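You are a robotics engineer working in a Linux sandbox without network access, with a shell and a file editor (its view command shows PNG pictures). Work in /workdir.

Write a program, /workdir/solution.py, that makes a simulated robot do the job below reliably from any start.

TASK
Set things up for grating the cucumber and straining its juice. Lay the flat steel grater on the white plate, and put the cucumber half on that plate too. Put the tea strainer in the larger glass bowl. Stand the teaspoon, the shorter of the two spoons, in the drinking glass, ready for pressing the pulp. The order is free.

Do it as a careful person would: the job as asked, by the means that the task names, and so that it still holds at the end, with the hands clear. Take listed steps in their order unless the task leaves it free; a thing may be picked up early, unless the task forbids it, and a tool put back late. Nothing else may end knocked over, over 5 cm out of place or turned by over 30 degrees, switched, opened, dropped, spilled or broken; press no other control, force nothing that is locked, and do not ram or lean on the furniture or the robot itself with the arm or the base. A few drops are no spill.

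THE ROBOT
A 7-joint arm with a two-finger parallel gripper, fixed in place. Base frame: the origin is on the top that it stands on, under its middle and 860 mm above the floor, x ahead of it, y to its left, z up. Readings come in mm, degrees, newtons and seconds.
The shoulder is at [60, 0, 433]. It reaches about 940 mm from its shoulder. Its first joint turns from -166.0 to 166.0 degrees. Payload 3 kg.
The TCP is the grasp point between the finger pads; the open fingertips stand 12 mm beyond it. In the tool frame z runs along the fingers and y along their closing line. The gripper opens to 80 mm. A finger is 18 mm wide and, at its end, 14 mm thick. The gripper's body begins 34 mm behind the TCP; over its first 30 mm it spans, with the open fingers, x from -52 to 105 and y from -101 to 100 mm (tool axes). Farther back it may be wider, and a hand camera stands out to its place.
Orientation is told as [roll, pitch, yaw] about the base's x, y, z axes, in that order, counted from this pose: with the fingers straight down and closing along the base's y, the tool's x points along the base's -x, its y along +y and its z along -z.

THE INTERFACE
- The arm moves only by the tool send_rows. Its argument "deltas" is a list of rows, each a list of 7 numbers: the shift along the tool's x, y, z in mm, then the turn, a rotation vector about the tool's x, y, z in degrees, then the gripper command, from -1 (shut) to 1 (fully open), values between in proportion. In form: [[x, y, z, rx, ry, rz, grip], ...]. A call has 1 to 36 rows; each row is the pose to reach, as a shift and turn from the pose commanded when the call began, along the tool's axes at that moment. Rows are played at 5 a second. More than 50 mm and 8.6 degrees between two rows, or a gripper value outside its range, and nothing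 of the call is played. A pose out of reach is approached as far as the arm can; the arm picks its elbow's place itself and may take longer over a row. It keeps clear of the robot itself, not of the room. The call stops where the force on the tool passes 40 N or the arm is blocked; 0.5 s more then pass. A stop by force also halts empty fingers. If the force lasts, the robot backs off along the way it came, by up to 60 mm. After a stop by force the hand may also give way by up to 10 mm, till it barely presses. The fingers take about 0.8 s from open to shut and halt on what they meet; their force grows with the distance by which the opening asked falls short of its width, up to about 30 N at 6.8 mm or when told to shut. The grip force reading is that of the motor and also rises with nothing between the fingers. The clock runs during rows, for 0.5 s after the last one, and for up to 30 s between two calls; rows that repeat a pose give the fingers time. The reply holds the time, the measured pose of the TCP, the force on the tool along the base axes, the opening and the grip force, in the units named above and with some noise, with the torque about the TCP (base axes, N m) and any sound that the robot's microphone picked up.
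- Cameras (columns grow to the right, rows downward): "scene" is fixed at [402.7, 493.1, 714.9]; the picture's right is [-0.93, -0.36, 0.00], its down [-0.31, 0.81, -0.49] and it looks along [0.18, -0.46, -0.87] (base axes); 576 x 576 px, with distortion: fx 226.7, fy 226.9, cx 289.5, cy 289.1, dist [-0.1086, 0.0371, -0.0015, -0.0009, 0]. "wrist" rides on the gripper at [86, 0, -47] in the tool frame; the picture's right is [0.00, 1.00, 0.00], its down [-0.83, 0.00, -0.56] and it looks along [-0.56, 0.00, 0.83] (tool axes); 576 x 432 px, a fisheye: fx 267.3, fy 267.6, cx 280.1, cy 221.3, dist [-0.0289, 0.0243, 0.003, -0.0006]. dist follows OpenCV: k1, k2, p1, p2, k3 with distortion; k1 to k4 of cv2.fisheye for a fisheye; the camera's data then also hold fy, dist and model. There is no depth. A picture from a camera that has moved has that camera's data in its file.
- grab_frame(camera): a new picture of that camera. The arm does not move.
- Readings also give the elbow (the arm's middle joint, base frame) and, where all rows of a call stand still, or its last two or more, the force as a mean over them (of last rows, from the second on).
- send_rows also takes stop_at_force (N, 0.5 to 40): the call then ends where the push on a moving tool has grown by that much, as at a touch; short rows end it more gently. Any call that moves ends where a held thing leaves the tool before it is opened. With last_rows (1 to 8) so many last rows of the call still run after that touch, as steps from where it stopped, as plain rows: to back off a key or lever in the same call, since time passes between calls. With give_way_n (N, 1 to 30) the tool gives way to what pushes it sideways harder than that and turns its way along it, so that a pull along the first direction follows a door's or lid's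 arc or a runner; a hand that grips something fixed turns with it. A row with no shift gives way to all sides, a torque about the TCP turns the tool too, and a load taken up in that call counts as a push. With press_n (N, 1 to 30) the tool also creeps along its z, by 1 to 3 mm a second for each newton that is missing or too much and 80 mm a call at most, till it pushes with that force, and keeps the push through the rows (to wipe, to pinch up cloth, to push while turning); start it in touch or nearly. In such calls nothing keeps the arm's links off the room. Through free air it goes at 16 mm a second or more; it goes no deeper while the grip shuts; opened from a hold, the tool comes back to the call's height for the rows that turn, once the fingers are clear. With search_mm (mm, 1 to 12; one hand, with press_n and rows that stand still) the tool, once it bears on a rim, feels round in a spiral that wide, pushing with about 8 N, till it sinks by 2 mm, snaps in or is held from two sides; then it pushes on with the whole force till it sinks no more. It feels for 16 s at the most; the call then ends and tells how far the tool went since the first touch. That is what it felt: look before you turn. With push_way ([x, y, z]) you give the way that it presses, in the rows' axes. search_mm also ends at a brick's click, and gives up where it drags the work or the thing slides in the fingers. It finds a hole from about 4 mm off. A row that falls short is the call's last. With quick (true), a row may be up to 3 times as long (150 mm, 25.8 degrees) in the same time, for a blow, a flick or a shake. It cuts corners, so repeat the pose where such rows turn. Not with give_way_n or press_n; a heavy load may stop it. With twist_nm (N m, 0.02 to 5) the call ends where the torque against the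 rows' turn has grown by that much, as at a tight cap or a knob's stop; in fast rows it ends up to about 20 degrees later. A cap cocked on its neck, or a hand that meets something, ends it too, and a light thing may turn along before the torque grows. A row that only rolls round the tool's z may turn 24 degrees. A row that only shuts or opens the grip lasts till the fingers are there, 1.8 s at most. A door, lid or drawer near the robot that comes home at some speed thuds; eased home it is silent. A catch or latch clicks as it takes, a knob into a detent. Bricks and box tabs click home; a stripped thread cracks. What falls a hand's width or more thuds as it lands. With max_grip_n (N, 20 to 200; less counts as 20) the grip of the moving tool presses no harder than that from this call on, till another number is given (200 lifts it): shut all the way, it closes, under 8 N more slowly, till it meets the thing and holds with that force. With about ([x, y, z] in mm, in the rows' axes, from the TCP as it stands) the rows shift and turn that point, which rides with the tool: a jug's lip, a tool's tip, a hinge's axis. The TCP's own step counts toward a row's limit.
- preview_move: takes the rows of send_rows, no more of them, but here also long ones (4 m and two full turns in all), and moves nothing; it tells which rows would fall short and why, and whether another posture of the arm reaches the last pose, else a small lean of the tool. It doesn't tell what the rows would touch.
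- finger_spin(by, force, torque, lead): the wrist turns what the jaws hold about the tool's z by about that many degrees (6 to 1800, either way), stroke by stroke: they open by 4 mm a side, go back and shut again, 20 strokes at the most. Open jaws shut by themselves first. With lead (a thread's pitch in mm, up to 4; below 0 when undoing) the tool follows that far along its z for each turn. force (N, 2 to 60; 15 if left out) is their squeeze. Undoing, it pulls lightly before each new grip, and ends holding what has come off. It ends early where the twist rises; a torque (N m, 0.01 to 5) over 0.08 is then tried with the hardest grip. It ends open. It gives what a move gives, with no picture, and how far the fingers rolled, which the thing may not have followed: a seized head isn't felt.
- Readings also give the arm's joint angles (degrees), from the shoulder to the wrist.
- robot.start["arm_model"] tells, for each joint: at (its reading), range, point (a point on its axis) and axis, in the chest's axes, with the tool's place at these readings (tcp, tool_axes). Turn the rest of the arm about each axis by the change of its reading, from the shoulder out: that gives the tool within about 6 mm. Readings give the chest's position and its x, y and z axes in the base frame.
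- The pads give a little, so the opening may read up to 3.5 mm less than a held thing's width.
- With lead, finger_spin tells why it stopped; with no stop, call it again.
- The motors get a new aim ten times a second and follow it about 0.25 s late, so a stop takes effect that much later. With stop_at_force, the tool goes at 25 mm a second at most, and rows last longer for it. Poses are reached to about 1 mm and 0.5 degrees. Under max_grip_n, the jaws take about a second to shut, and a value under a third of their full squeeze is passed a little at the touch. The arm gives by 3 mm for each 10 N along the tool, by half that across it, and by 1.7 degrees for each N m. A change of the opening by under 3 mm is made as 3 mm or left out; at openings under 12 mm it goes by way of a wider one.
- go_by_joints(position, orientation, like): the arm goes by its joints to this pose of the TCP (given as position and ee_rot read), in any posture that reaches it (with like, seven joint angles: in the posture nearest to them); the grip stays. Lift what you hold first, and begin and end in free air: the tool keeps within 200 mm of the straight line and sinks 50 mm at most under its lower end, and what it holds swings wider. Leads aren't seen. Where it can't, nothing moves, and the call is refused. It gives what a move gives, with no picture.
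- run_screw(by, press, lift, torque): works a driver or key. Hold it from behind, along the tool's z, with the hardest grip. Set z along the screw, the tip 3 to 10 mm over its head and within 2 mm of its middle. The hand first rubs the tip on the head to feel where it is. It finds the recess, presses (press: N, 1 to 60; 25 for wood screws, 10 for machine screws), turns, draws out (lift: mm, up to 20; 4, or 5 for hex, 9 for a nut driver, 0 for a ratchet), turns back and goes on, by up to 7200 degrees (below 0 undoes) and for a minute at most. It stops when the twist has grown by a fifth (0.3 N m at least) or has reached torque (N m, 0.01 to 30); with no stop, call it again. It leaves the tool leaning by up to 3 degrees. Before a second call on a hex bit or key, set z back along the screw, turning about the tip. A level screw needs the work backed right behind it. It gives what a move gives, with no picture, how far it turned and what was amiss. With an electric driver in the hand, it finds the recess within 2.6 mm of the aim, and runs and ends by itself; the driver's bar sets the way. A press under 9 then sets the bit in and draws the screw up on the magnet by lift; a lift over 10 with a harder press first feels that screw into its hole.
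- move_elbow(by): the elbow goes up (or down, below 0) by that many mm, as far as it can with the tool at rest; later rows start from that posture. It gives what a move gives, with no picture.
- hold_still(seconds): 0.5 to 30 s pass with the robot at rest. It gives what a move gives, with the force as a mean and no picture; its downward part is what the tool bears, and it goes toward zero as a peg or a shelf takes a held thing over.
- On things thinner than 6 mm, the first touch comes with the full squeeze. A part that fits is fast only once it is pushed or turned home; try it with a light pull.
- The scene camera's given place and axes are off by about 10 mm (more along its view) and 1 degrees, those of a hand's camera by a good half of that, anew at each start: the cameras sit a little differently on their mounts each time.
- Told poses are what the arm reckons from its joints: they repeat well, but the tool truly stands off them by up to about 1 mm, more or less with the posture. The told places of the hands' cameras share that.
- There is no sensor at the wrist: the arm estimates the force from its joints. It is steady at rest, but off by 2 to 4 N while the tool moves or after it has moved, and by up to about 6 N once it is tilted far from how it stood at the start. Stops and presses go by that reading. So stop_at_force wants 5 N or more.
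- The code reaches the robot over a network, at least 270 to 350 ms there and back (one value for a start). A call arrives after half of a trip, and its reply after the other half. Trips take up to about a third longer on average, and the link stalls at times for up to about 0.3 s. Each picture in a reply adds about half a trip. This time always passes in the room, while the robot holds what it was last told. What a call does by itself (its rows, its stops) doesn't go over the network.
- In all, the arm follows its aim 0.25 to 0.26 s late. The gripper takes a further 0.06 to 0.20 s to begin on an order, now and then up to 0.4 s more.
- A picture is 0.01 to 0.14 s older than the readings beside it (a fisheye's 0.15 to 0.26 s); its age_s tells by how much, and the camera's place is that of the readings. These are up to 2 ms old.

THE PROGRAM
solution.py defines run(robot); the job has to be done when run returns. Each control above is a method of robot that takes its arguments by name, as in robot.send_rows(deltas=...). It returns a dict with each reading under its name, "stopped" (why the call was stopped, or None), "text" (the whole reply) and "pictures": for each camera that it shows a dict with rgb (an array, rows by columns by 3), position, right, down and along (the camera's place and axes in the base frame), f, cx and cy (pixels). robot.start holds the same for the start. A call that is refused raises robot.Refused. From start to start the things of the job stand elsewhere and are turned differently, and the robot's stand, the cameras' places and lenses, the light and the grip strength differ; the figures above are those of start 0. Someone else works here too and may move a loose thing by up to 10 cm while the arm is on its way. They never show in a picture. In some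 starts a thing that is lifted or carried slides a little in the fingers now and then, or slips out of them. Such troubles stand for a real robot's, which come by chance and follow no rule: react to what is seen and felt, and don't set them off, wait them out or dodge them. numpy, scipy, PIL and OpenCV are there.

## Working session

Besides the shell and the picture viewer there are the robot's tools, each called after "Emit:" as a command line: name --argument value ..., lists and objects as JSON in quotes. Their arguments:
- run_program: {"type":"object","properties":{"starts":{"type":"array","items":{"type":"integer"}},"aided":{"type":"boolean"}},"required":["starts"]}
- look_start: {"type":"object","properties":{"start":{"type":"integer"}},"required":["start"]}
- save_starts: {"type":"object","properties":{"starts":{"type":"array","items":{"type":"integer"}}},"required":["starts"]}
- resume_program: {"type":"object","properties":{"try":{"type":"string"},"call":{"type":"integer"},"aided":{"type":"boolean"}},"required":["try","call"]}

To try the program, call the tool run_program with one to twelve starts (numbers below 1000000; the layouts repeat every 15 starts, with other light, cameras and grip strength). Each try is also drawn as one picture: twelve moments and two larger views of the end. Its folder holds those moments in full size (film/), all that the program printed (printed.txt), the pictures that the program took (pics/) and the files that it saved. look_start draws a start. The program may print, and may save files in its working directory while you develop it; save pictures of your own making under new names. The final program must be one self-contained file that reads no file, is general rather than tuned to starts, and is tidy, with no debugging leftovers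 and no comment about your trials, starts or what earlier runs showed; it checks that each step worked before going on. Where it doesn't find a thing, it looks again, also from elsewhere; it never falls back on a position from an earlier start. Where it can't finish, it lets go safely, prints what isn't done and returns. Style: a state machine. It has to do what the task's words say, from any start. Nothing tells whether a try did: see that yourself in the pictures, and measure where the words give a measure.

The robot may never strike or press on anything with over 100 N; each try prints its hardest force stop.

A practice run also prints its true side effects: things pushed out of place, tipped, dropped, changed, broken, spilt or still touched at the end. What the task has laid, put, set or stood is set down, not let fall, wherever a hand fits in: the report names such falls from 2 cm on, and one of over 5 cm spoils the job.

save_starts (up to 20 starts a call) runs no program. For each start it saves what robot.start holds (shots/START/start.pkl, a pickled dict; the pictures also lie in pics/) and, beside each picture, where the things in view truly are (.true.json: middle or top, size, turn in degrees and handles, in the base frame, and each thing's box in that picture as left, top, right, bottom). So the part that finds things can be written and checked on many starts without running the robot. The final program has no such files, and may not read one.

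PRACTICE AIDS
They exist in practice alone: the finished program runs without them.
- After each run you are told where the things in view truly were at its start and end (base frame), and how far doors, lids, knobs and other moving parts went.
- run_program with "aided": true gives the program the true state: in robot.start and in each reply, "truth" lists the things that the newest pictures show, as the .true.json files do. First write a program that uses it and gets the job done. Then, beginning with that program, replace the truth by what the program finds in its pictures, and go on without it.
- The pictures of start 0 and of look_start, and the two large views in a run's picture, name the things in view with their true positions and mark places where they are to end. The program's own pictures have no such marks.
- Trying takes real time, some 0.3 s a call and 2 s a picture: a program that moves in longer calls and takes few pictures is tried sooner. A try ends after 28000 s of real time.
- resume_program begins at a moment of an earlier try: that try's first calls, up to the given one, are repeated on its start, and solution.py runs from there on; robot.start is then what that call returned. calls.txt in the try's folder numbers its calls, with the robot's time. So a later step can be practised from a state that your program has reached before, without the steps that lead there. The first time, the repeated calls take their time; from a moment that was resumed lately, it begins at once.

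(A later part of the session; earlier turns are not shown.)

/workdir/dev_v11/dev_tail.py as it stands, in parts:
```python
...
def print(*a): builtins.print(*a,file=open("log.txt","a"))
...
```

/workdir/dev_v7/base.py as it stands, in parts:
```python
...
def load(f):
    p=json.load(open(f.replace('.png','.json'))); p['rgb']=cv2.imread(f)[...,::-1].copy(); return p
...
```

Emit:
run_program --starts '[75,76,77,78,79]'

```text
start 75: the program ran to its end; ended at 404 s after 207 calls; force stops 0; side effects: none; picture: runs/040_start75/film.png
truly, at the start (base frame, mm): grater middle [730.0, 50.0, 2.0], turned -9.0 degrees; plate middle [462.0, 289.0, 11.0], turned -168.0 degrees; cucumber half middle [565.0, -62.0, 19.0], turned -127.0 degrees; tea strainer middle [421.0, 100.0, 24.0], turned -177.0 degrees; large glass bowl middle [203.0, 461.0, 35.0], turned -5.0 degrees; teaspoon middle [823.0, 24.0, 7.0], turned -89.0 degrees; tumbler middle [780.0, 324.0, 46.0], turned -42.0 degrees; lid middle [450.0, 562.0, 144.0], turned 8.0 degrees; rose water bottle middle [450.0, 562.0, 74.0], turned 8.0 degrees; coffee jar middle [342.0, 594.0, 617.0], turned 27.0 degrees; oil dropper bottle middle [440.0, 606.0, 610.0], turned -10.0 degrees; lid middle [570.0, 567.0, 86.0], turned -6.0 degrees; small glass bowl middle [250.0, 202.0, 24.0], turned 0.0 degrees; oil dropper bottle middle [500.0, 606.0, 610.0], turned -4.0 degrees; green clay jar middle [232.0, 641.0, 617.0], turned -15.0 degrees; lid middle [342.0, 594.0, 659.0], turned 27.0 degrees
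truly, at the end (base frame, mm): grater middle [504.0, 260.0, 19.0], turned 30.0 degrees; plate middle [462.0, 289.0, 11.0], turned -168.0 degrees; cucumber half middle [409.0, 268.0, 25.0], turned -71.0 degrees; tea strainer middle [210.0, 499.0, 57.0], turned -100.0 degrees; large glass bowl middle [203.0, 461.0, 35.0], turned -5.0 degrees; teaspoon middle [785.0, 336.0, 67.0], turned -97.0 degrees; tumbler middle [780.0, 324.0, 46.0], turned -42.0 degrees; small glass bowl middle [250.0, 202.0, 24.0], turned 0.0 degrees; rice flour jar middle [48.0, 586.0, 617.0], turned 12.0 degrees; face cloth middle [-34.0, 502.0, 3.0], its own corners [[-155.0, 365.0, 4.0], [94.0, 378.0, 3.0], [83.0, 630.0, 4.0], [-166.0, 617.0, 4.0]], 100% lying open; oats jar middle [155.0, 618.0, 617.0], turned 58.0 degrees; lid middle [450.0, 562.0, 144.0], turned 8.0 degrees; sponge middle [-120.0, 230.0, 16.0]; green clay jar middle [232.0, 641.0, 617.0], turned -15.0 degrees; coffee jar middle [342.0, 594.0, 617.0], turned 27.0 degrees; lid middle [48.0, 586.0, 659.0], turned 12.0 degrees
truly, parts that move: kitchen scale tare button slides from 0 (shut) to 2 (open) mm: -0 at the start, -0 to -0 on the way, -0 at the end; kettle switch turns from 0 (shut) to 14 (open) degrees: 0 at the start, 0 to 0 on the way, 0 at the end
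The teaspoon has slid in the fingers.
CARRY: no way to set the teaspoon down
The teaspoon has slid in the fingers.
Done: lay the grater on the plate
Done: put the cucumber half on the plate
Done: put the tea strainer in the larger bowl
Done: stand the teaspoon in the glass

start 76: the program ran to its end; ended at 409 s after 208 calls; force stops 0; side effects: none; picture: runs/040_start76/film.png
truly, at the start (base frame, mm): grater middle [863.0, 36.0, 2.0], turned 73.0 degrees; plate middle [419.0, 326.0, 11.0], turned 91.0 degrees; cucumber half middle [501.0, 125.0, 19.0], turned -79.0 degrees; tea strainer middle [412.0, -62.0, 24.0], turned 1.0 degrees; large glass bowl middle [193.0, 463.0, 35.0], turned -98.0 degrees; teaspoon middle [734.0, 236.0, 7.0], turned 108.0 degrees; tumbler middle [616.0, 393.0, 46.0], turned -129.0 degrees
truly, at the end (base frame, mm): grater middle [414.0, 272.0, 19.0], turned -30.0 degrees; plate middle [419.0, 326.0, 11.0], turned 91.0 degrees; cucumber half middle [364.0, 341.0, 25.0], turned 70.0 degrees; tea strainer middle [180.0, 427.0, 57.0], turned 70.0 degrees; large glass bowl middle [193.0, 463.0, 35.0], turned -98.0 degrees; teaspoon middle [627.0, 400.0, 67.0], turned -154.0 degrees; tumbler middle [616.0, 393.0, 46.0], turned -129.0 degrees; small glass bowl middle [200.0, 266.0, 24.0], turned 0.0 degrees; oats jar middle [105.0, 618.0, 617.0], turned 58.0 degrees; coffee jar middle [292.0, 594.0, 617.0], turned 27.0 degrees; lid middle [400.0, 626.0, 144.0], turned 8.0 degrees; rice flour jar middle [-2.0, 586.0, 617.0], turned 12.0 degrees; green clay jar middle [182.0, 641.0, 617.0], turned -15.0 degrees; face cloth middle [-84.0, 502.0, 3.0], its own corners [[-205.0, 365.0, 4.0], [44.0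, 378.0, 3.0], [33.0, 630.0, 4.0], [-216.0, 617.0, 4.0]], 100% lying open
truly, parts that move: kitchen scale tare button slides from 0 (shut) to 2 (open) mm: -0 at the start, -0 to -0 on the way, -0 at the end; kettle switch turns from 0 (shut) to 14 (open) degrees: 0 at the start, 0 to 0 on the way, 0 at the end
Done: lay the grater on the plate
Done: put the cucumber half on the plate
Done: put the tea strainer in the larger bowl
Done: stand the teaspoon in the glass

start 77: the program ran to its end; ended at 492 s after 235 calls; force stops 0; side effects: none; picture: runs/040_start77/film.png
truly, at the start (base frame, mm): grater middle [447.0, -456.0, 2.0], turned -40.0 degrees; plate middle [376.0, -210.0, 11.0], turned -48.0 degrees; cucumber half middle [289.0, -394.0, 19.0], turned -165.0 degrees; tea strainer middle [119.0, -194.0, 24.0], turned -148.0 degrees; large glass bowl middle [384.0, 155.0, 35.0], turned -33.0 degrees; teaspoon middle [593.0, -571.0, 7.0], turned -17.0 degrees; tumbler middle [581.0, -142.0, 46.0], turned 2.0 degrees; small glass bowl middle [223.0, 11.0, 24.0], turned -45.0 degrees
truly, at the end (base frame, mm): grater middle [345.0, -253.0, 19.0], turned -60.0 degrees; plate middle [376.0, -210.0, 11.0], turned -48.0 degrees; cucumber half middle [360.0, -155.0, 25.0], turned -169.0 degrees; tea strainer middle [343.0, 156.0, 58.0], turned -5.0 degrees; large glass bowl middle [384.0, 155.0, 35.0], turned -33.0 degrees; teaspoon middle [569.0, -137.0, 67.0], turned -29.0 degrees; tumbler middle [581.0, -142.0, 46.0], turned 2.0 degrees; lid middle [619.0, 125.0, 144.0], turned -37.0 degrees; rose water bottle middle [619.0, 125.0, 74.0], turned -37.0 degrees; small glass bowl middle [223.0, 11.0, 24.0], turned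 -45.0 degrees; lid middle [708.0, 43.0, 86.0], turned -51.0 degrees; gram flour jar middle [708.0, 43.0, 45.0], turned -51.0 degrees
truly, parts that move: kettle switch turns from 0 (shut) to 14 (open) degrees: 0 at the start, 0 to 0 on the way, 0 at the end; kettle lid turns from 0 (shut) to 82 (open) degrees: -0 at the start, -0 to -0 on the way, -0 at the end; kitchen scale tare button slides from 0 (shut) to 2 (open) mm: -0 at the start, -0 to -0 on the way, -0 at the end
Done: lay the grater on the plate
Done: put the cucumber half on the plate
Done: put the tea strainer in the larger bowl
Done: stand the teaspoon in the glass

start 78: the program ran to its end; ended at 382 s after 201 calls; force stops 0; side effects: none; picture: runs/040_start78/film.png
truly, at the start (base frame, mm): grater middle [859.0, -102.0, 2.0], turned 87.0 degrees; plate middle [498.0, 227.0, 11.0], turned -73.0 degrees; cucumber half middle [559.0, -41.0, 19.0], turned -135.0 degrees; tea strainer middle [334.0, -39.0, 24.0], turned -51.0 degrees; large glass bowl middle [236.0, 454.0, 35.0], turned -104.0 degrees; teaspoon middle [706.0, 106.0, 7.0], turned 99.0 degrees; tumbler middle [703.0, 396.0, 46.0], turned -104.0 degrees; lid middle [450.0, 515.0, 144.0], turned 8.0 degrees; lid middle [570.0, 520.0, 86.0], turned -6.0 degrees; rose water bottle middle [450.0, 515.0, 74.0], turned 8.0 degrees; oil dropper bottle middle [440.0, 556.0, 610.0], turned -10.0 degrees; oil dropper bottle middle [500.0, 556.0, 610.0], turned -4.0 degrees; clay mask jar middle [590.0, 556.0, 595.0], turned 2.0 degrees; coffee jar middle [342.0, 544.0, 617.0], turned 27.0 degrees; gram flour jar middle [570.0, 520.0, 45.0], turned -6.0 degrees; lid middle [590.0, 556.0, 618.0], turned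 2.0 degrees
truly, at the end (base frame, mm): grater middle [542.0, 253.0, 19.0], turned 91.0 degrees; plate middle [498.0, 227.0, 11.0], turned -73.0 degrees; cucumber half middle [503.0, 174.0, 25.0], turned -170.0 degrees; tea strainer middle [221.0, 418.0, 57.0], turned 70.0 degrees; large glass bowl middle [235.0, 453.0, 35.0], turned -106.0 degrees; teaspoon middle [715.0, 401.0, 67.0], turned -151.0 degrees; tumbler middle [703.0, 396.0, 46.0], turned -104.0 degrees; small glass bowl middle [250.0, 155.0, 24.0], turned 0.0 degrees; lid middle [450.0, 515.0, 144.0], turned 8.0 degrees; coffee jar middle [342.0, 544.0, 617.0], turned 27.0 degrees; face cloth middle [-34.0, 452.0, 3.0], its own corners [[-155.0, 315.0, 4.0], [94.0, 328.0, 3.0], [83.0, 580.0, 4.0], [-166.0, 567.0, 4.0]], 100% lying open; rose water bottle middle [450.0, 515.0, 74.0], turned 8.0 degrees; lid middle [342.0, 544.0, 659.0], turned 27.0 degrees; oil dropper bottle middle [440.0, 556.0, 610.0], turned -10.0 degrees
truly, parts that move: kitchen scale tare button slides from 0 (shut) to 2 (open) mm: -0 at the start, -0 to -0 on the way, -0 at the end; kettle switch turns from 0 (shut) to 14 (open) degrees: 0 at the start, 0 to 0 on the way, 0 at the end; kettle lid turns from 0 (shut) to 82 (open) degrees: -0 at the start, -0 to -0 on the way, -0 at the end
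Done: lay the grater on the plate
Done: put the cucumber half on the plate
Done: put the tea strainer in the larger bowl
Done: stand the teaspoon in the glass

start 79: the program ran to its end; ended at 414 s after 209 calls; force stops 0; side effects: none; picture: runs/040_start79/film.png
truly, at the start (base frame, mm): grater middle [539.0, -511.0, 2.0], turned -95.0 degrees; plate middle [455.0, -105.0, 11.0], turned 50.0 degrees; cucumber half middle [222.0, -332.0, 19.0], turned 66.0 degrees; tea strainer middle [343.0, -278.0, 24.0], turned -30.0 degrees; large glass bowl middle [519.0, 217.0, 35.0], turned 52.0 degrees; teaspoon middle [603.0, -260.0, 7.0], turned 111.0 degrees; tumbler middle [868.0, -214.0, 46.0], turned 70.0 degrees; clay mask jar middle [775.0, 12.0, 595.0], turned -43.0 degrees; coffee jar middle [591.0, 178.0, 617.0], turned -18.0 degrees; lid middle [775.0, 12.0, 618.0], turned -43.0 degrees; small glass bowl middle [292.0, 9.0, 24.0], turned -45.0 degrees; lid middle [669.0, 118.0, 645.0], turned -55.0 degrees; lid middle [688.0, 123.0, 144.0], turned -37.0 degrees
truly, at the end (base frame, mm): grater middle [413.0, -138.0, 19.0], turned -75.0 degrees; plate middle [455.0, -105.0, 11.0], turned 50.0 degrees; cucumber half middle [442.0, -51.0, 25.0], turned 40.0 degrees; tea strainer middle [526.0, 257.0, 58.0], turned -100.0 degrees; large glass bowl middle [519.0, 217.0, 35.0], turned 52.0 degrees; teaspoon middle [880.0, -220.0, 67.0], turned 148.0 degrees; tumbler middle [868.0, -214.0, 46.0], turned 70.0 degrees; small glass bowl middle [292.0, 9.0, 24.0], turned -45.0 degrees; oats jar middle [476.0, 328.0, 617.0], turned 13.0 degrees; green clay jar middle [546.0, 289.0, 617.0], turned -60.0 degrees; coffee jar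 middle [591.0, 178.0, 617.0], turned -18.0 degrees; lid middle [688.0, 123.0, 144.0], turned -37.0 degrees; face cloth middle [260.0, 379.0, 3.0], its own corners [[78.0, 368.0, 4.0], [263.0, 201.0, 3.0], [434.0, 387.0, 4.0], [248.0, 553.0, 4.0]], 100% lying open; lid middle [546.0, 289.0, 659.0], turned -60.0 degrees; lid middle [591.0, 178.0, 659.0], turned -18.0 degrees; rose water bottle middle [688.0, 123.0, 74.0], turned -37.0 degrees
truly, parts that move: kettle lid turns from 0 (shut) to 82 (open) degrees: -0 at the start, -0 to -0 on the way, -0 at the end; kettle switch turns from 0 (shut) to 14 (open) degrees: 0 at the start, 0 to 0 on the way, 0 at the end; kitchen scale tare button slides from 0 (shut) to 2 (open) mm: -0 at the start, -0 to -0 on the way, -0 at the end
Done: lay the grater on the plate
Done: put the cucumber half on the plate
Done: put the tea strainer in the larger bowl
Done: stand the teaspoon in the glass
```

```bash
cd /workdir/dev; cat ends.py; python ends.py 040
```

```text
import sys,glob,cv2,rec
ims=[]
for d in sorted(glob.glob(f'/workdir/runs/{sys.argv[1]}_*')):
    fs=sorted(glob.glob(d+'/pics/*_wrist.png'),key=lambda f:int(f.split('/')[-1].split('_')[0]))
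    for f in fs[-5::2]:
        im=cv2.imread(f)[...,::-1].copy(); cv2.putText(im,d.split('start')[-1],(5,28),0,1,(255,0,0),2); ims.append(im)
n=len(ims)//3
rec.sheet([ims[3*j+i] for i in range(3) for j in range(n)],'/tmp/s.png',n,0.6)
```

View /tmp/s.png

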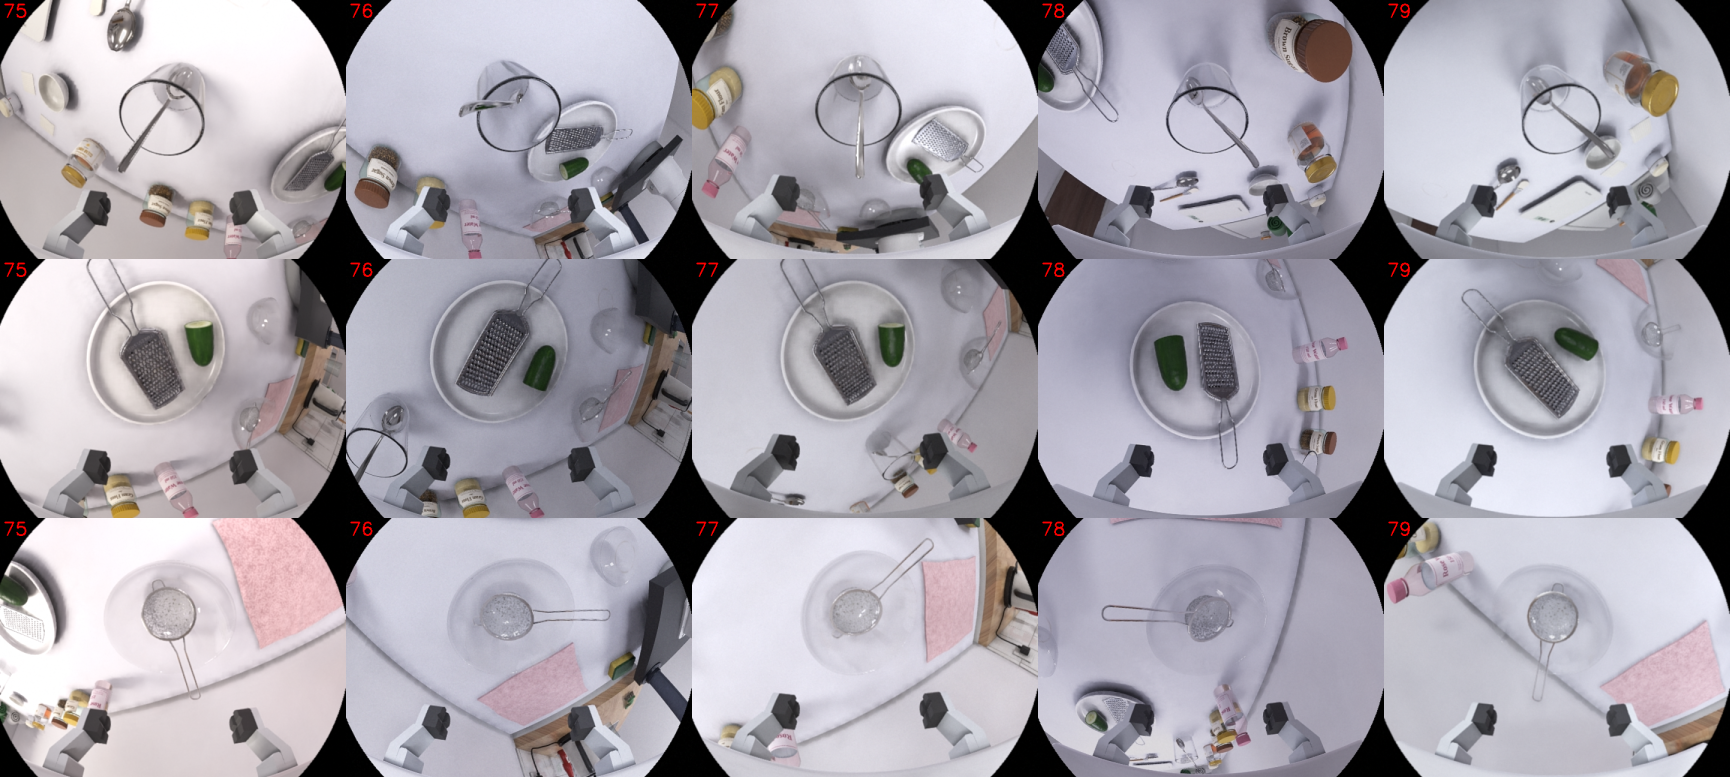

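Emit:
run_program --starts '[80,81,82,83,84]'

```text
start 80: the program ran to its end; ended at 639 s after 310 calls; force stops 0; side effects: none; picture: runs/041_start80/film.png
truly, at the start (base frame, mm): grater middle [17.0, -874.0, 2.0], turned 6.0 degrees; plate middle [191.0, -466.0, 11.0], turned -14.0 degrees; cucumber half middle [-5.0, -688.0, 19.0], turned -115.0 degrees; tea strainer middle [0.0, -200.0, 24.0], turned 0.0 degrees; large glass bowl middle [494.0, -222.0, 35.0], turned -35.0 degrees; teaspoon middle [172.0, -748.0, 7.0], turned -135.0 degrees; tumbler middle [418.0, -532.0, 46.0], turned 96.0 degrees; small glass bowl middle [208.0, -250.0, 24.0], turned -90.0 degrees
truly, at the end (base frame, mm): grater middle [-8.0, -967.0, 2.0], turned 7.0 degrees; plate middle [191.0, -466.0, 11.0], turned -14.0 degrees; cucumber half middle [238.0, -465.0, 25.0], turned -91.0 degrees; tea strainer middle [454.0, -209.0, 58.0], turned -21.0 degrees; large glass bowl middle [494.0, -222.0, 35.0], turned -35.0 degrees; teaspoon middle [417.0, -519.0, 67.0], turned -88.0 degrees; tumbler middle [418.0, -532.0, 46.0], turned 96.0 degrees; small glass bowl middle [208.0, -250.0, 24.0], turned -90.0 degrees; face cloth middle [502.0, 33.0, 3.0], its own corners [[365.0, 155.0, 4.0], [378.0, -94.0, 3.0], [630.0, -83.0, 4.0], [617.0, 166.0, 4.0]], 100% lying open; lid middle [568.0, -450.0, 144.0], turned -82.0 degrees; sponge middle [230.0, 120.0, 16.0]; rose water bottle middle [568.0, -450.0, 74.0], turned -82.0 degrees
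truly, parts that move: kettle lid turns from 0 (shut) to 82 (open) degrees: -0 at the start, -0 to -0 on the way, -0 at the end; kettle switch turns from 0 (shut) to 14 (open) degrees: 0 at the start, 0 to 0 on the way, 0 at the end; top sink unit drawer slides from 0 (shut) to 475 (open) mm: 0 at the start, 0 to 0 on the way, 0 at the end; kitchen scale tare button slides from 0 (shut) to 2 (open) mm: -0 at the start, -0 to -0 on the way, -0 at the end
DESCEND: the grater does not show where it was
APPROACH: no way to take the grater
APPROACH: no way to take the grater
APPROACH: no way to take the grater
APPROACH: no way to take the grater
APPROACH: no way to take the grater
APPROACH: no way to take the grater
APPROACH: no way to take the grater
APPROACH: no way to take the grater
Not done: lay the grater on the plate
Done: put the cucumber half on the plate
Done: put the tea strainer in the larger bowl
Done: stand the teaspoon in the glass

start 81: the program ran to its end; ended at 709 s after 320 calls; force stops 0; side effects: none; picture: runs/041_start81/film.png
truly, at the start (base frame, mm): grater middle [711.0, 24.0, 2.0], turned 160.0 degrees; plate middle [444.0, 209.0, 11.0], turned 155.0 degrees; cucumber half middle [585.0, -41.0, 19.0], turned 0.0 degrees; tea strainer middle [317.0, -42.0, 24.0], turned 132.0 degrees; large glass bowl middle [239.0, 455.0, 35.0], turned 176.0 degrees; teaspoon middle [775.0, 271.0, 7.0], turned 84.0 degrees; tumbler middle [458.0, 514.0, 46.0], turned 58.0 degrees; coffee jar middle [292.0, 594.0, 617.0], turned 27.0 degrees; small glass bowl middle [200.0, 261.0, 24.0], turned 0.0 degrees
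truly, at the end (base frame, mm): grater middle [453.0, 256.0, 18.0], turned -165.0 degrees; plate middle [444.0, 209.0, 11.0], turned 155.0 degrees; cucumber half middle [392.0, 188.0, 25.0], turned 139.0 degrees; tea strainer middle [253.0, 493.0, 57.0], turned -110.0 degrees; large glass bowl middle [239.0, 455.0, 35.0], turned 176.0 degrees; teaspoon middle [446.0, 522.0, 68.0], turned -12.0 degrees; tumbler middle [458.0, 514.0, 46.0], turned 58.0 degrees; small glass bowl middle [200.0, 261.0, 24.0], turned 0.0 degrees; oats jar middle [105.0, 618.0, 617.0], turned 58.0 degrees; rice flour jar middle [-2.0, 586.0, 617.0], turned 12.0 degrees; coffee jar middle [292.0, 594.0, 617.0], turned 27.0 degrees; lid middle [400.0, 621.0, 144.0], turned 8.0 degrees; green clay jar middle [182.0, 641.0, 617.0], turned -15.0 degrees; face cloth middle [-84.0, 502.0, 3.0], its own corners [[-205.0, 365.0, 4.0], [44.0, 378.0, 3.0], [33.0, 630.0, 4.0], [-216.0, 617.0, 4.0]], 100% lying open
truly, parts that move: kitchen scale tare button slides from 0 (shut) to 2 (open) mm: -0 at the start, -0 to -0 on the way, -0 at the end; kettle switch turns from 0 (shut) to 14 (open) degrees: 0 at the start, 0 to 0 on the way, 0 at the end
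CARRY: the teaspoon has slipped out
The teaspoon has turned in the fingers.
The teaspoon has turned in the fingers.
The teaspoon has turned in the fingers.
Done: lay the grater on the plate
Done: put the cucumber half on the plate
Done: put the tea strainer in the larger bowl
Done: stand the teaspoon in the glass

start 82: the program ran to its end; ended at 454 s after 228 calls; force stops 0; side effects: none; picture: runs/041_start82/film.png
truly, at the start (base frame, mm): grater middle [700.0, -16.0, 2.0], turned 0.0 degrees; plate middle [500.0, 142.0, 11.0], turned 0.0 degrees; cucumber half middle [421.0, -30.0, 19.0], turned 22.0 degrees; tea strainer middle [324.0, 99.0, 24.0], turned -83.0 degrees; large glass bowl middle [172.0, 568.0, 35.0], turned -167.0 degrees; teaspoon middle [828.0, 2.0, 7.0], turned 83.0 degrees; tumbler middle [615.0, 467.0, 46.0], turned 72.0 degrees
truly, at the end (base frame, mm): grater middle [532.0, 105.0, 18.0], turned 16.0 degrees; plate middle [500.0, 142.0, 11.0], turned 0.0 degrees; cucumber half middle [448.0, 121.0, 25.0], turned 141.0 degrees; tea strainer middle [148.0, 542.0, 57.0], turned 48.0 degrees; large glass bowl middle [172.0, 568.0, 35.0], turned -167.0 degrees; teaspoon middle [626.0, 474.0, 67.0], turned -152.0 degrees; tumbler middle [615.0, 467.0, 46.0], turned 72.0 degrees; small glass bowl middle [200.0, 202.0, 24.0], turned 0.0 degrees; lid middle [400.0, 562.0, 144.0], turned 8.0 degrees; oats jar middle [105.0, 618.0, 617.0], turned 58.0 degrees; face cloth middle [-84.0, 502.0, 3.0], its own corners [[-205.0, 365.0, 4.0], [44.0, 378.0, 3.0], [33.0, 630.0, 4.0], [-216.0, 617.0, 4.0]], 100% lying open; coffee jar middle [292.0, 594.0, 617.0], turned 27.0 degrees; green clay jar middle [182.0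, 641.0, 617.0], turned -15.0 degrees; sponge middle [-170.0, 230.0, 16.0]; rose water bottle middle [400.0, 562.0, 74.0], turned 8.0 degrees
truly, parts that move: kitchen scale tare button slides from 0 (shut) to 2 (open) mm: -0 at the start, -0 to -0 on the way, -0 at the end; kettle switch turns from 0 (shut) to 14 (open) degrees: 0 at the start, 0 to 0 on the way, 0 at the end
LIFT: the teaspoon has slipped out
Done: lay the grater on the plate
Done: put the cucumber half on the plate
Done: put the tea strainer in the larger bowl
Done: stand the teaspoon in the glass

start 83: the program ran to its end; ended at 533 s after 260 calls; force stops 0; side effects: none; picture: runs/041_start83/film.png
truly, at the start (base frame, mm): grater middle [875.0, -39.0, 2.0], turned -35.0 degrees; plate middle [557.0, 322.0, 11.0], turned -151.0 degrees; cucumber half middle [655.0, -117.0, 19.0], turned 119.0 degrees; tea strainer middle [231.0, -54.0, 24.0], turned -167.0 degrees; large glass bowl middle [272.0, 482.0, 35.0], turned -152.0 degrees; teaspoon middle [851.0, 197.0, 7.0], turned 176.0 degrees; tumbler middle [820.0, 437.0, 46.0], turned 33.0 degrees; rice flour jar middle [98.0, 536.0, 617.0], turned 12.0 degrees; oats jar middle [205.0, 568.0, 617.0], turned 58.0 degrees; green clay jar middle [282.0, 591.0, 617.0], turned -15.0 degrees; lid middle [98.0, 536.0, 659.0], turned 12.0 degrees; lid middle [205.0, 568.0, 659.0], turned 58.0 degrees; coffee jar middle [392.0, 544.0, 617.0], turned 27.0 degrees; turmeric jar middle [20.0, 578.0, 617.0], turned -34.0 degrees; lid middle [282.0, 591.0, 659.0], turned -15.0 degrees; lid middle [392.0, 544.0, 659.0], turned 27.0 degrees
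truly, at the end (base frame, mm): grater middle [541.0, 273.0, 19.0], turned -45.0 degrees; plate middle [557.0, 322.0, 11.0], turned -151.0 degrees; cucumber half middle [527.0, 370.0, 25.0], turned -149.0 degrees; tea strainer middle [309.0, 496.0, 57.0], turned -160.0 degrees; large glass bowl middle [272.0, 482.0, 35.0], turned -151.0 degrees; teaspoon middle [810.0, 445.0, 67.0], turned -37.0 degrees; tumbler middle [820.0, 437.0, 46.0], turned 33.0 degrees; small glass bowl middle [337.0, 190.0, 24.0], turned 0.0 degrees; rice flour jar middle [98.0, 536.0, 617.0], turned 12.0 degrees; oats jar middle [205.0, 568.0, 617.0], turned 58.0 degrees; face cloth middle [16.0, 452.0, 3.0], its own corners [[-105.0, 315.0, 4.0], [144.0, 328.0, 3.0], [133.0, 580.0, 4.0], [-116.0, 567.0, 4.0]], 100% lying open; green clay jar middle [282.0, 591.0, 617.0], turned -15.0 degrees; coffee jar middle [392.0, 544.0, 617.0], turned 27.0 degrees; lid middle [98.0, 536.0, 659.0], turned 12.0 degrees; sponge middle [-70.0, 180.0, 16.0]; lid middle [205.0, 568.0, 659.0], turned 58.0 degrees
truly, parts that move: kitchen scale tare button slides from 0 (shut) to 2 (open) mm: -0 at the start, -0 to -0 on the way, -0 at the end; kettle switch turns from 0 (shut) to 14 (open) degrees: 0 at the start, 0 to 0 on the way, 0 at the end
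Done: lay the grater on the plate
Done: put the cucumber half on the plate
Done: put the tea strainer in the larger bowl
Done: stand the teaspoon in the glass

start 84: the program ran to its end; ended at 446 s after 232 calls; force stops 0; side effects: none; picture: runs/041_start84/film.png
truly, at the start (base frame, mm): grater middle [690.0, 94.0, 2.0], turned -30.0 degrees; plate middle [423.0, 226.0, 11.0], turned -166.0 degrees; cucumber half middle [547.0, 14.0, 19.0], turned 121.0 degrees; tea strainer middle [368.0, -84.0, 24.0], turned -84.0 degrees; large glass bowl middle [252.0, 531.0, 35.0], turned -68.0 degrees; teaspoon middle [699.0, 309.0, 7.0], turned -38.0 degrees; tumbler middle [676.0, 472.0, 46.0], turned 58.0 degrees
truly, at the end (base frame, mm): grater middle [433.0, 178.0, 18.0], turned -15.0 degrees; plate middle [423.0, 226.0, 11.0], turned -166.0 degrees; cucumber half middle [367.0, 224.0, 25.0], turned 91.0 degrees; tea strainer middle [258.0, 489.0, 58.0], turned 100.0 degrees; large glass bowl middle [252.0, 529.0, 35.0], turned -70.0 degrees; teaspoon middle [689.0, 480.0, 67.0], turned -150.0 degrees; tumbler middle [678.0, 474.0, 46.0], turned 59.0 degrees; small glass bowl middle [200.0, 210.0, 24.0], turned 0.0 degrees; oats jar middle [105.0, 568.0, 617.0], turned 58.0 degrees; lid middle [400.0, 570.0, 144.0], turned 8.0 degrees; coffee jar middle [292.0, 544.0, 617.0], turned 27.0 degrees; green clay jar middle [182.0, 591.0, 617.0], turned -15.0 degrees; face cloth middle [-84.0, 452.0, 3.0], its own corners [[-205.0, 315.0, 4.0], [44.0, 328.0, 3.0], [33.0, 580.0, 4.0], [-216.0, 567.0, 4.0]], 100% lying open; lid middle [105.0, 568.0, 659.0], turned 58.0 degrees; lid middle [292.0, 544.0, 659.0], turned 27.0 degrees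; rose water bottle middle [400.0, 570.0, 74.0], turned 8.0 degrees
truly, parts that move: kitchen scale tare button slides from 0 (shut) to 2 (open) mm: -0 at the start, -0 to -0 on the way, -0 at the end; kettle switch turns from 0 (shut) to 14 (open) degrees: 0 at the start, 0 to 0 on the way, 0 at the end; kettle lid turns from 0 (shut) to 82 (open) degrees: -0 at the start, -0 to -0 on the way, -0 at the end
DESCEND: the grater does not show where it was
Done: lay the grater on the plate
Done: put the cucumber half on the plate
Done: put the tea strainer in the larger bowl
Done: stand the teaspoon in the glass
```

```bash
cd /workdir/dev; sed -n 35,85p ../runs/041_start80/calls.txt | cut -c1-100 | paste - - - ; ls ../runs/041_start80/pics | grep png | tr '\n' ' ' | cut -c1-900; python - <<'E'
import pickle
s=pickle.load(open('/workdir/shots/5/start.pkl','rb'))
m=s['arm_model']; print(m if not isinstance(m,dict) else {k:v for k,v in m.items()})
E
cat t37.py
```

```text
35 57.5 s grab_frame	36 59.5 s go_by_joints	37 61.2 s go_by_joints
38 61.6 s grab_frame	39 63.9 s go_by_joints	40 66.5 s go_by_joints
41 66.9 s grab_frame	42 69.4 s go_by_joints	43 69.8 s grab_frame
44 72.4 s go_by_joints	45 72.8 s grab_frame	46 100.0 s send_rows
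47 103.3 s go_by_joints	48 103.6 s grab_frame	49 107.4 s go_by_joints
50 107.8 s grab_frame	51 112.4 s go_by_joints	52 112.7 s grab_frame
53 115.2 s go_by_joints	54 115.6 s grab_frame	55 119.0 s go_by_joints
56 121.7 s go_by_joints	57 123.1 s go_by_joints	58 123.5 s grab_frame
59 125.5 s send_rows	60 126.6 s send_rows	61 129.4 s send_rows
62 129.8 s grab_frame	63 131.9 s send_rows	64 133.3 s send_rows
65 137.4 s go_by_joints	66 137.8 s grab_frame	67 140.9 s go_by_joints
68 141.2 s grab_frame	69 145.8 s go_by_joints	70 146.1 s grab_frame
71 148.5 s go_by_joints	72 148.9 s grab_frame	73 152.3 s go_by_joints
74 155.1 s go_by_joints	75 155.5 s grab_frame	76 161.2 s go_by_joints
77 161.7 s grab_frame	78 166.5 s go_by_joints	79 166.9 s grab_frame
80 169.8 s go_by_joints	81 170.2 s grab_frame	82 173.5 s send_rows
83 176.4 s go_by_joints	84 176.8 s grab_frame	85 179.3 s go_by_joints
000_scene.png 000_wrist.png 003_wrist.png 009_wrist.png 012_wrist.png 016_wrist.png 019_wrist.png 021_wrist.png 024_wrist.png 026_wrist.png 029_wrist.png 031_wrist.png 033_wrist.png 036_wrist.png 038_wrist.png 041_wrist.png 044_wrist.png 047_wrist.png 051_wrist.png 054_wrist.png 056_wrist.png 060_wrist.png 063_wrist.png 065_wrist.png 068_wrist.png 073_wrist.png 078_wrist.png 083_wrist.png 085_wrist.png 088_wrist.png 090_wrist.png 094_wrist.png 096_wrist.png 099_wrist.png 101_wrist.png 105_wrist.png 107_wrist.png 112_wrist.png 114_wrist.png 117_wrist.png 120_wrist.png 123_wrist.png 126_wrist.png 129_wrist.png 131_wrist.png 134_wrist.png 136_wrist.png 138_wrist.png 143_wrist.png 148_wrist.png 150_wrist.png 153_wrist.png 156_wrist.png 163_wrist.png 165_wrist.png 168_wrist.png 171_wrist.png 173_wrist.png 175_wrist.png 177_wrist.png 182_wrist.png 187_wrist.png 189_wrist.png 191_wrist.png 198_
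{'at': [-57.53, -17.42, -0.26, 145.67, -0.01, 51.63, -57.57], 'range': [[-164.0, 164.0], [-99.0, 99.0], [-164.0, 164.0], [6.0, 174.0], [-164.0, 164.0], [-33.0, 179.0], [-209.0, 119.0]], 'point': [[60.0, 0.0, 0.0], [60.0, 0.0, 0.0], [9.2, 79.8, 301.6], [51.2, 13.2, 326.2], [239.4, -285.0, 153.3], [239.4, -285.0, 153.3], [286.6, -359.5, 46.4]], 'axis': [[0.0, 0.0, 1.0], [0.8436, 0.5369, 0.0], [-0.1607, 0.2525, 0.9542], [0.8459, 0.5333, 0.0013], [0.4195, -0.6638, -0.6192], [0.8459, 0.5334, 0.0012], [0.0021, -0.001, -1.0]], 'slides': [False, False, False, False, False, False, False], 'tcp': [286.8, -359.6, -53.6], 'tool_axes': [[-1.0, 0.0034, -0.0021], [0.0034, 1.0, -0.001], [0.0021, -0.001, -1.0]]}
from t8 import *
rng=np.random.default_rng(1); left=[]
for I in map(int,sys.argv[1:]):
    P=setup(I,True); S=P.scene; out=[]
    for j in P.jobs:
        th=j.thing; P.take_up(j); p0=th.pose; bad=n=0
        for k in range(200):
            if n>=24: break
            th.pose=frame(p0[:3,3]+unit(rng.uniform(0,360))*rng.uniform(55,100),heading(p0[:2,0])+rng.uniform(-15,15))
            c=th.cover(th.pose); tall=[o for t in S.others(th) for o in t.obstacles(0)]+STAND[1:]+table_edges(S.table)
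            if clearance(tall[:-3],c[:,:3],c[:,3])<5 or (abs(apply(np.linalg.inv(S.table),c[:,:3])[:,:2])>TABLE_HALF).any(): continue
            n+=1; spc=S.space_round(th); pl=(frame()[None],np.zeros(1))
            g=next(pick_moves(th,th.grips,pl,spc,P.arm.joints,[]),None) or next(pick_moves(th,th.skewed_grips(),pl,spc,P.arm.joints,[]),None)
            if g is None:
                bad+=1; left.append((I,th.name,{n:t.pose for n,t in S.things.items()}))
        near=[round(float(length(l[2][th.name][:2,3]-(60,0)))) for l in left if l[0]==I and l[1]==th.name]
        th.pose=p0; out.append(f"{th.name[:6]} r{length(p0[:2,3]-(60,0)):.0f} {bad}/{n} {near or ''}")
    print(I,' | '.join(out),flush=True)
pickle.dump(left,open(f'/tmp/moved{sys.argv[1]}.pkl','wb'))
```

View /workdir/runs/041_start80/film.png

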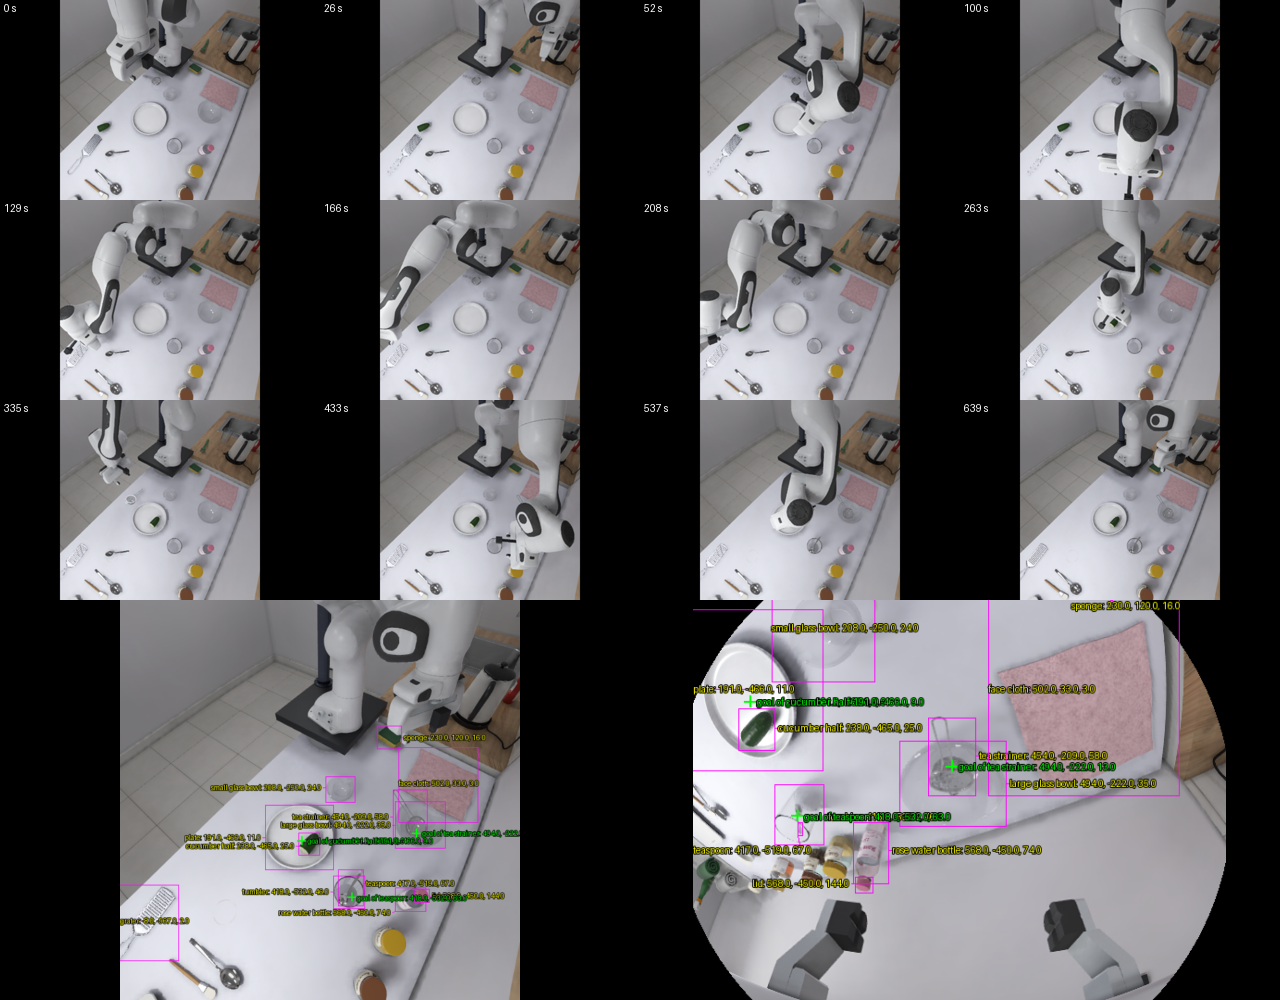

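```bash
cd /workdir/dev; python ends.py 041
```

```text
(no output)
```

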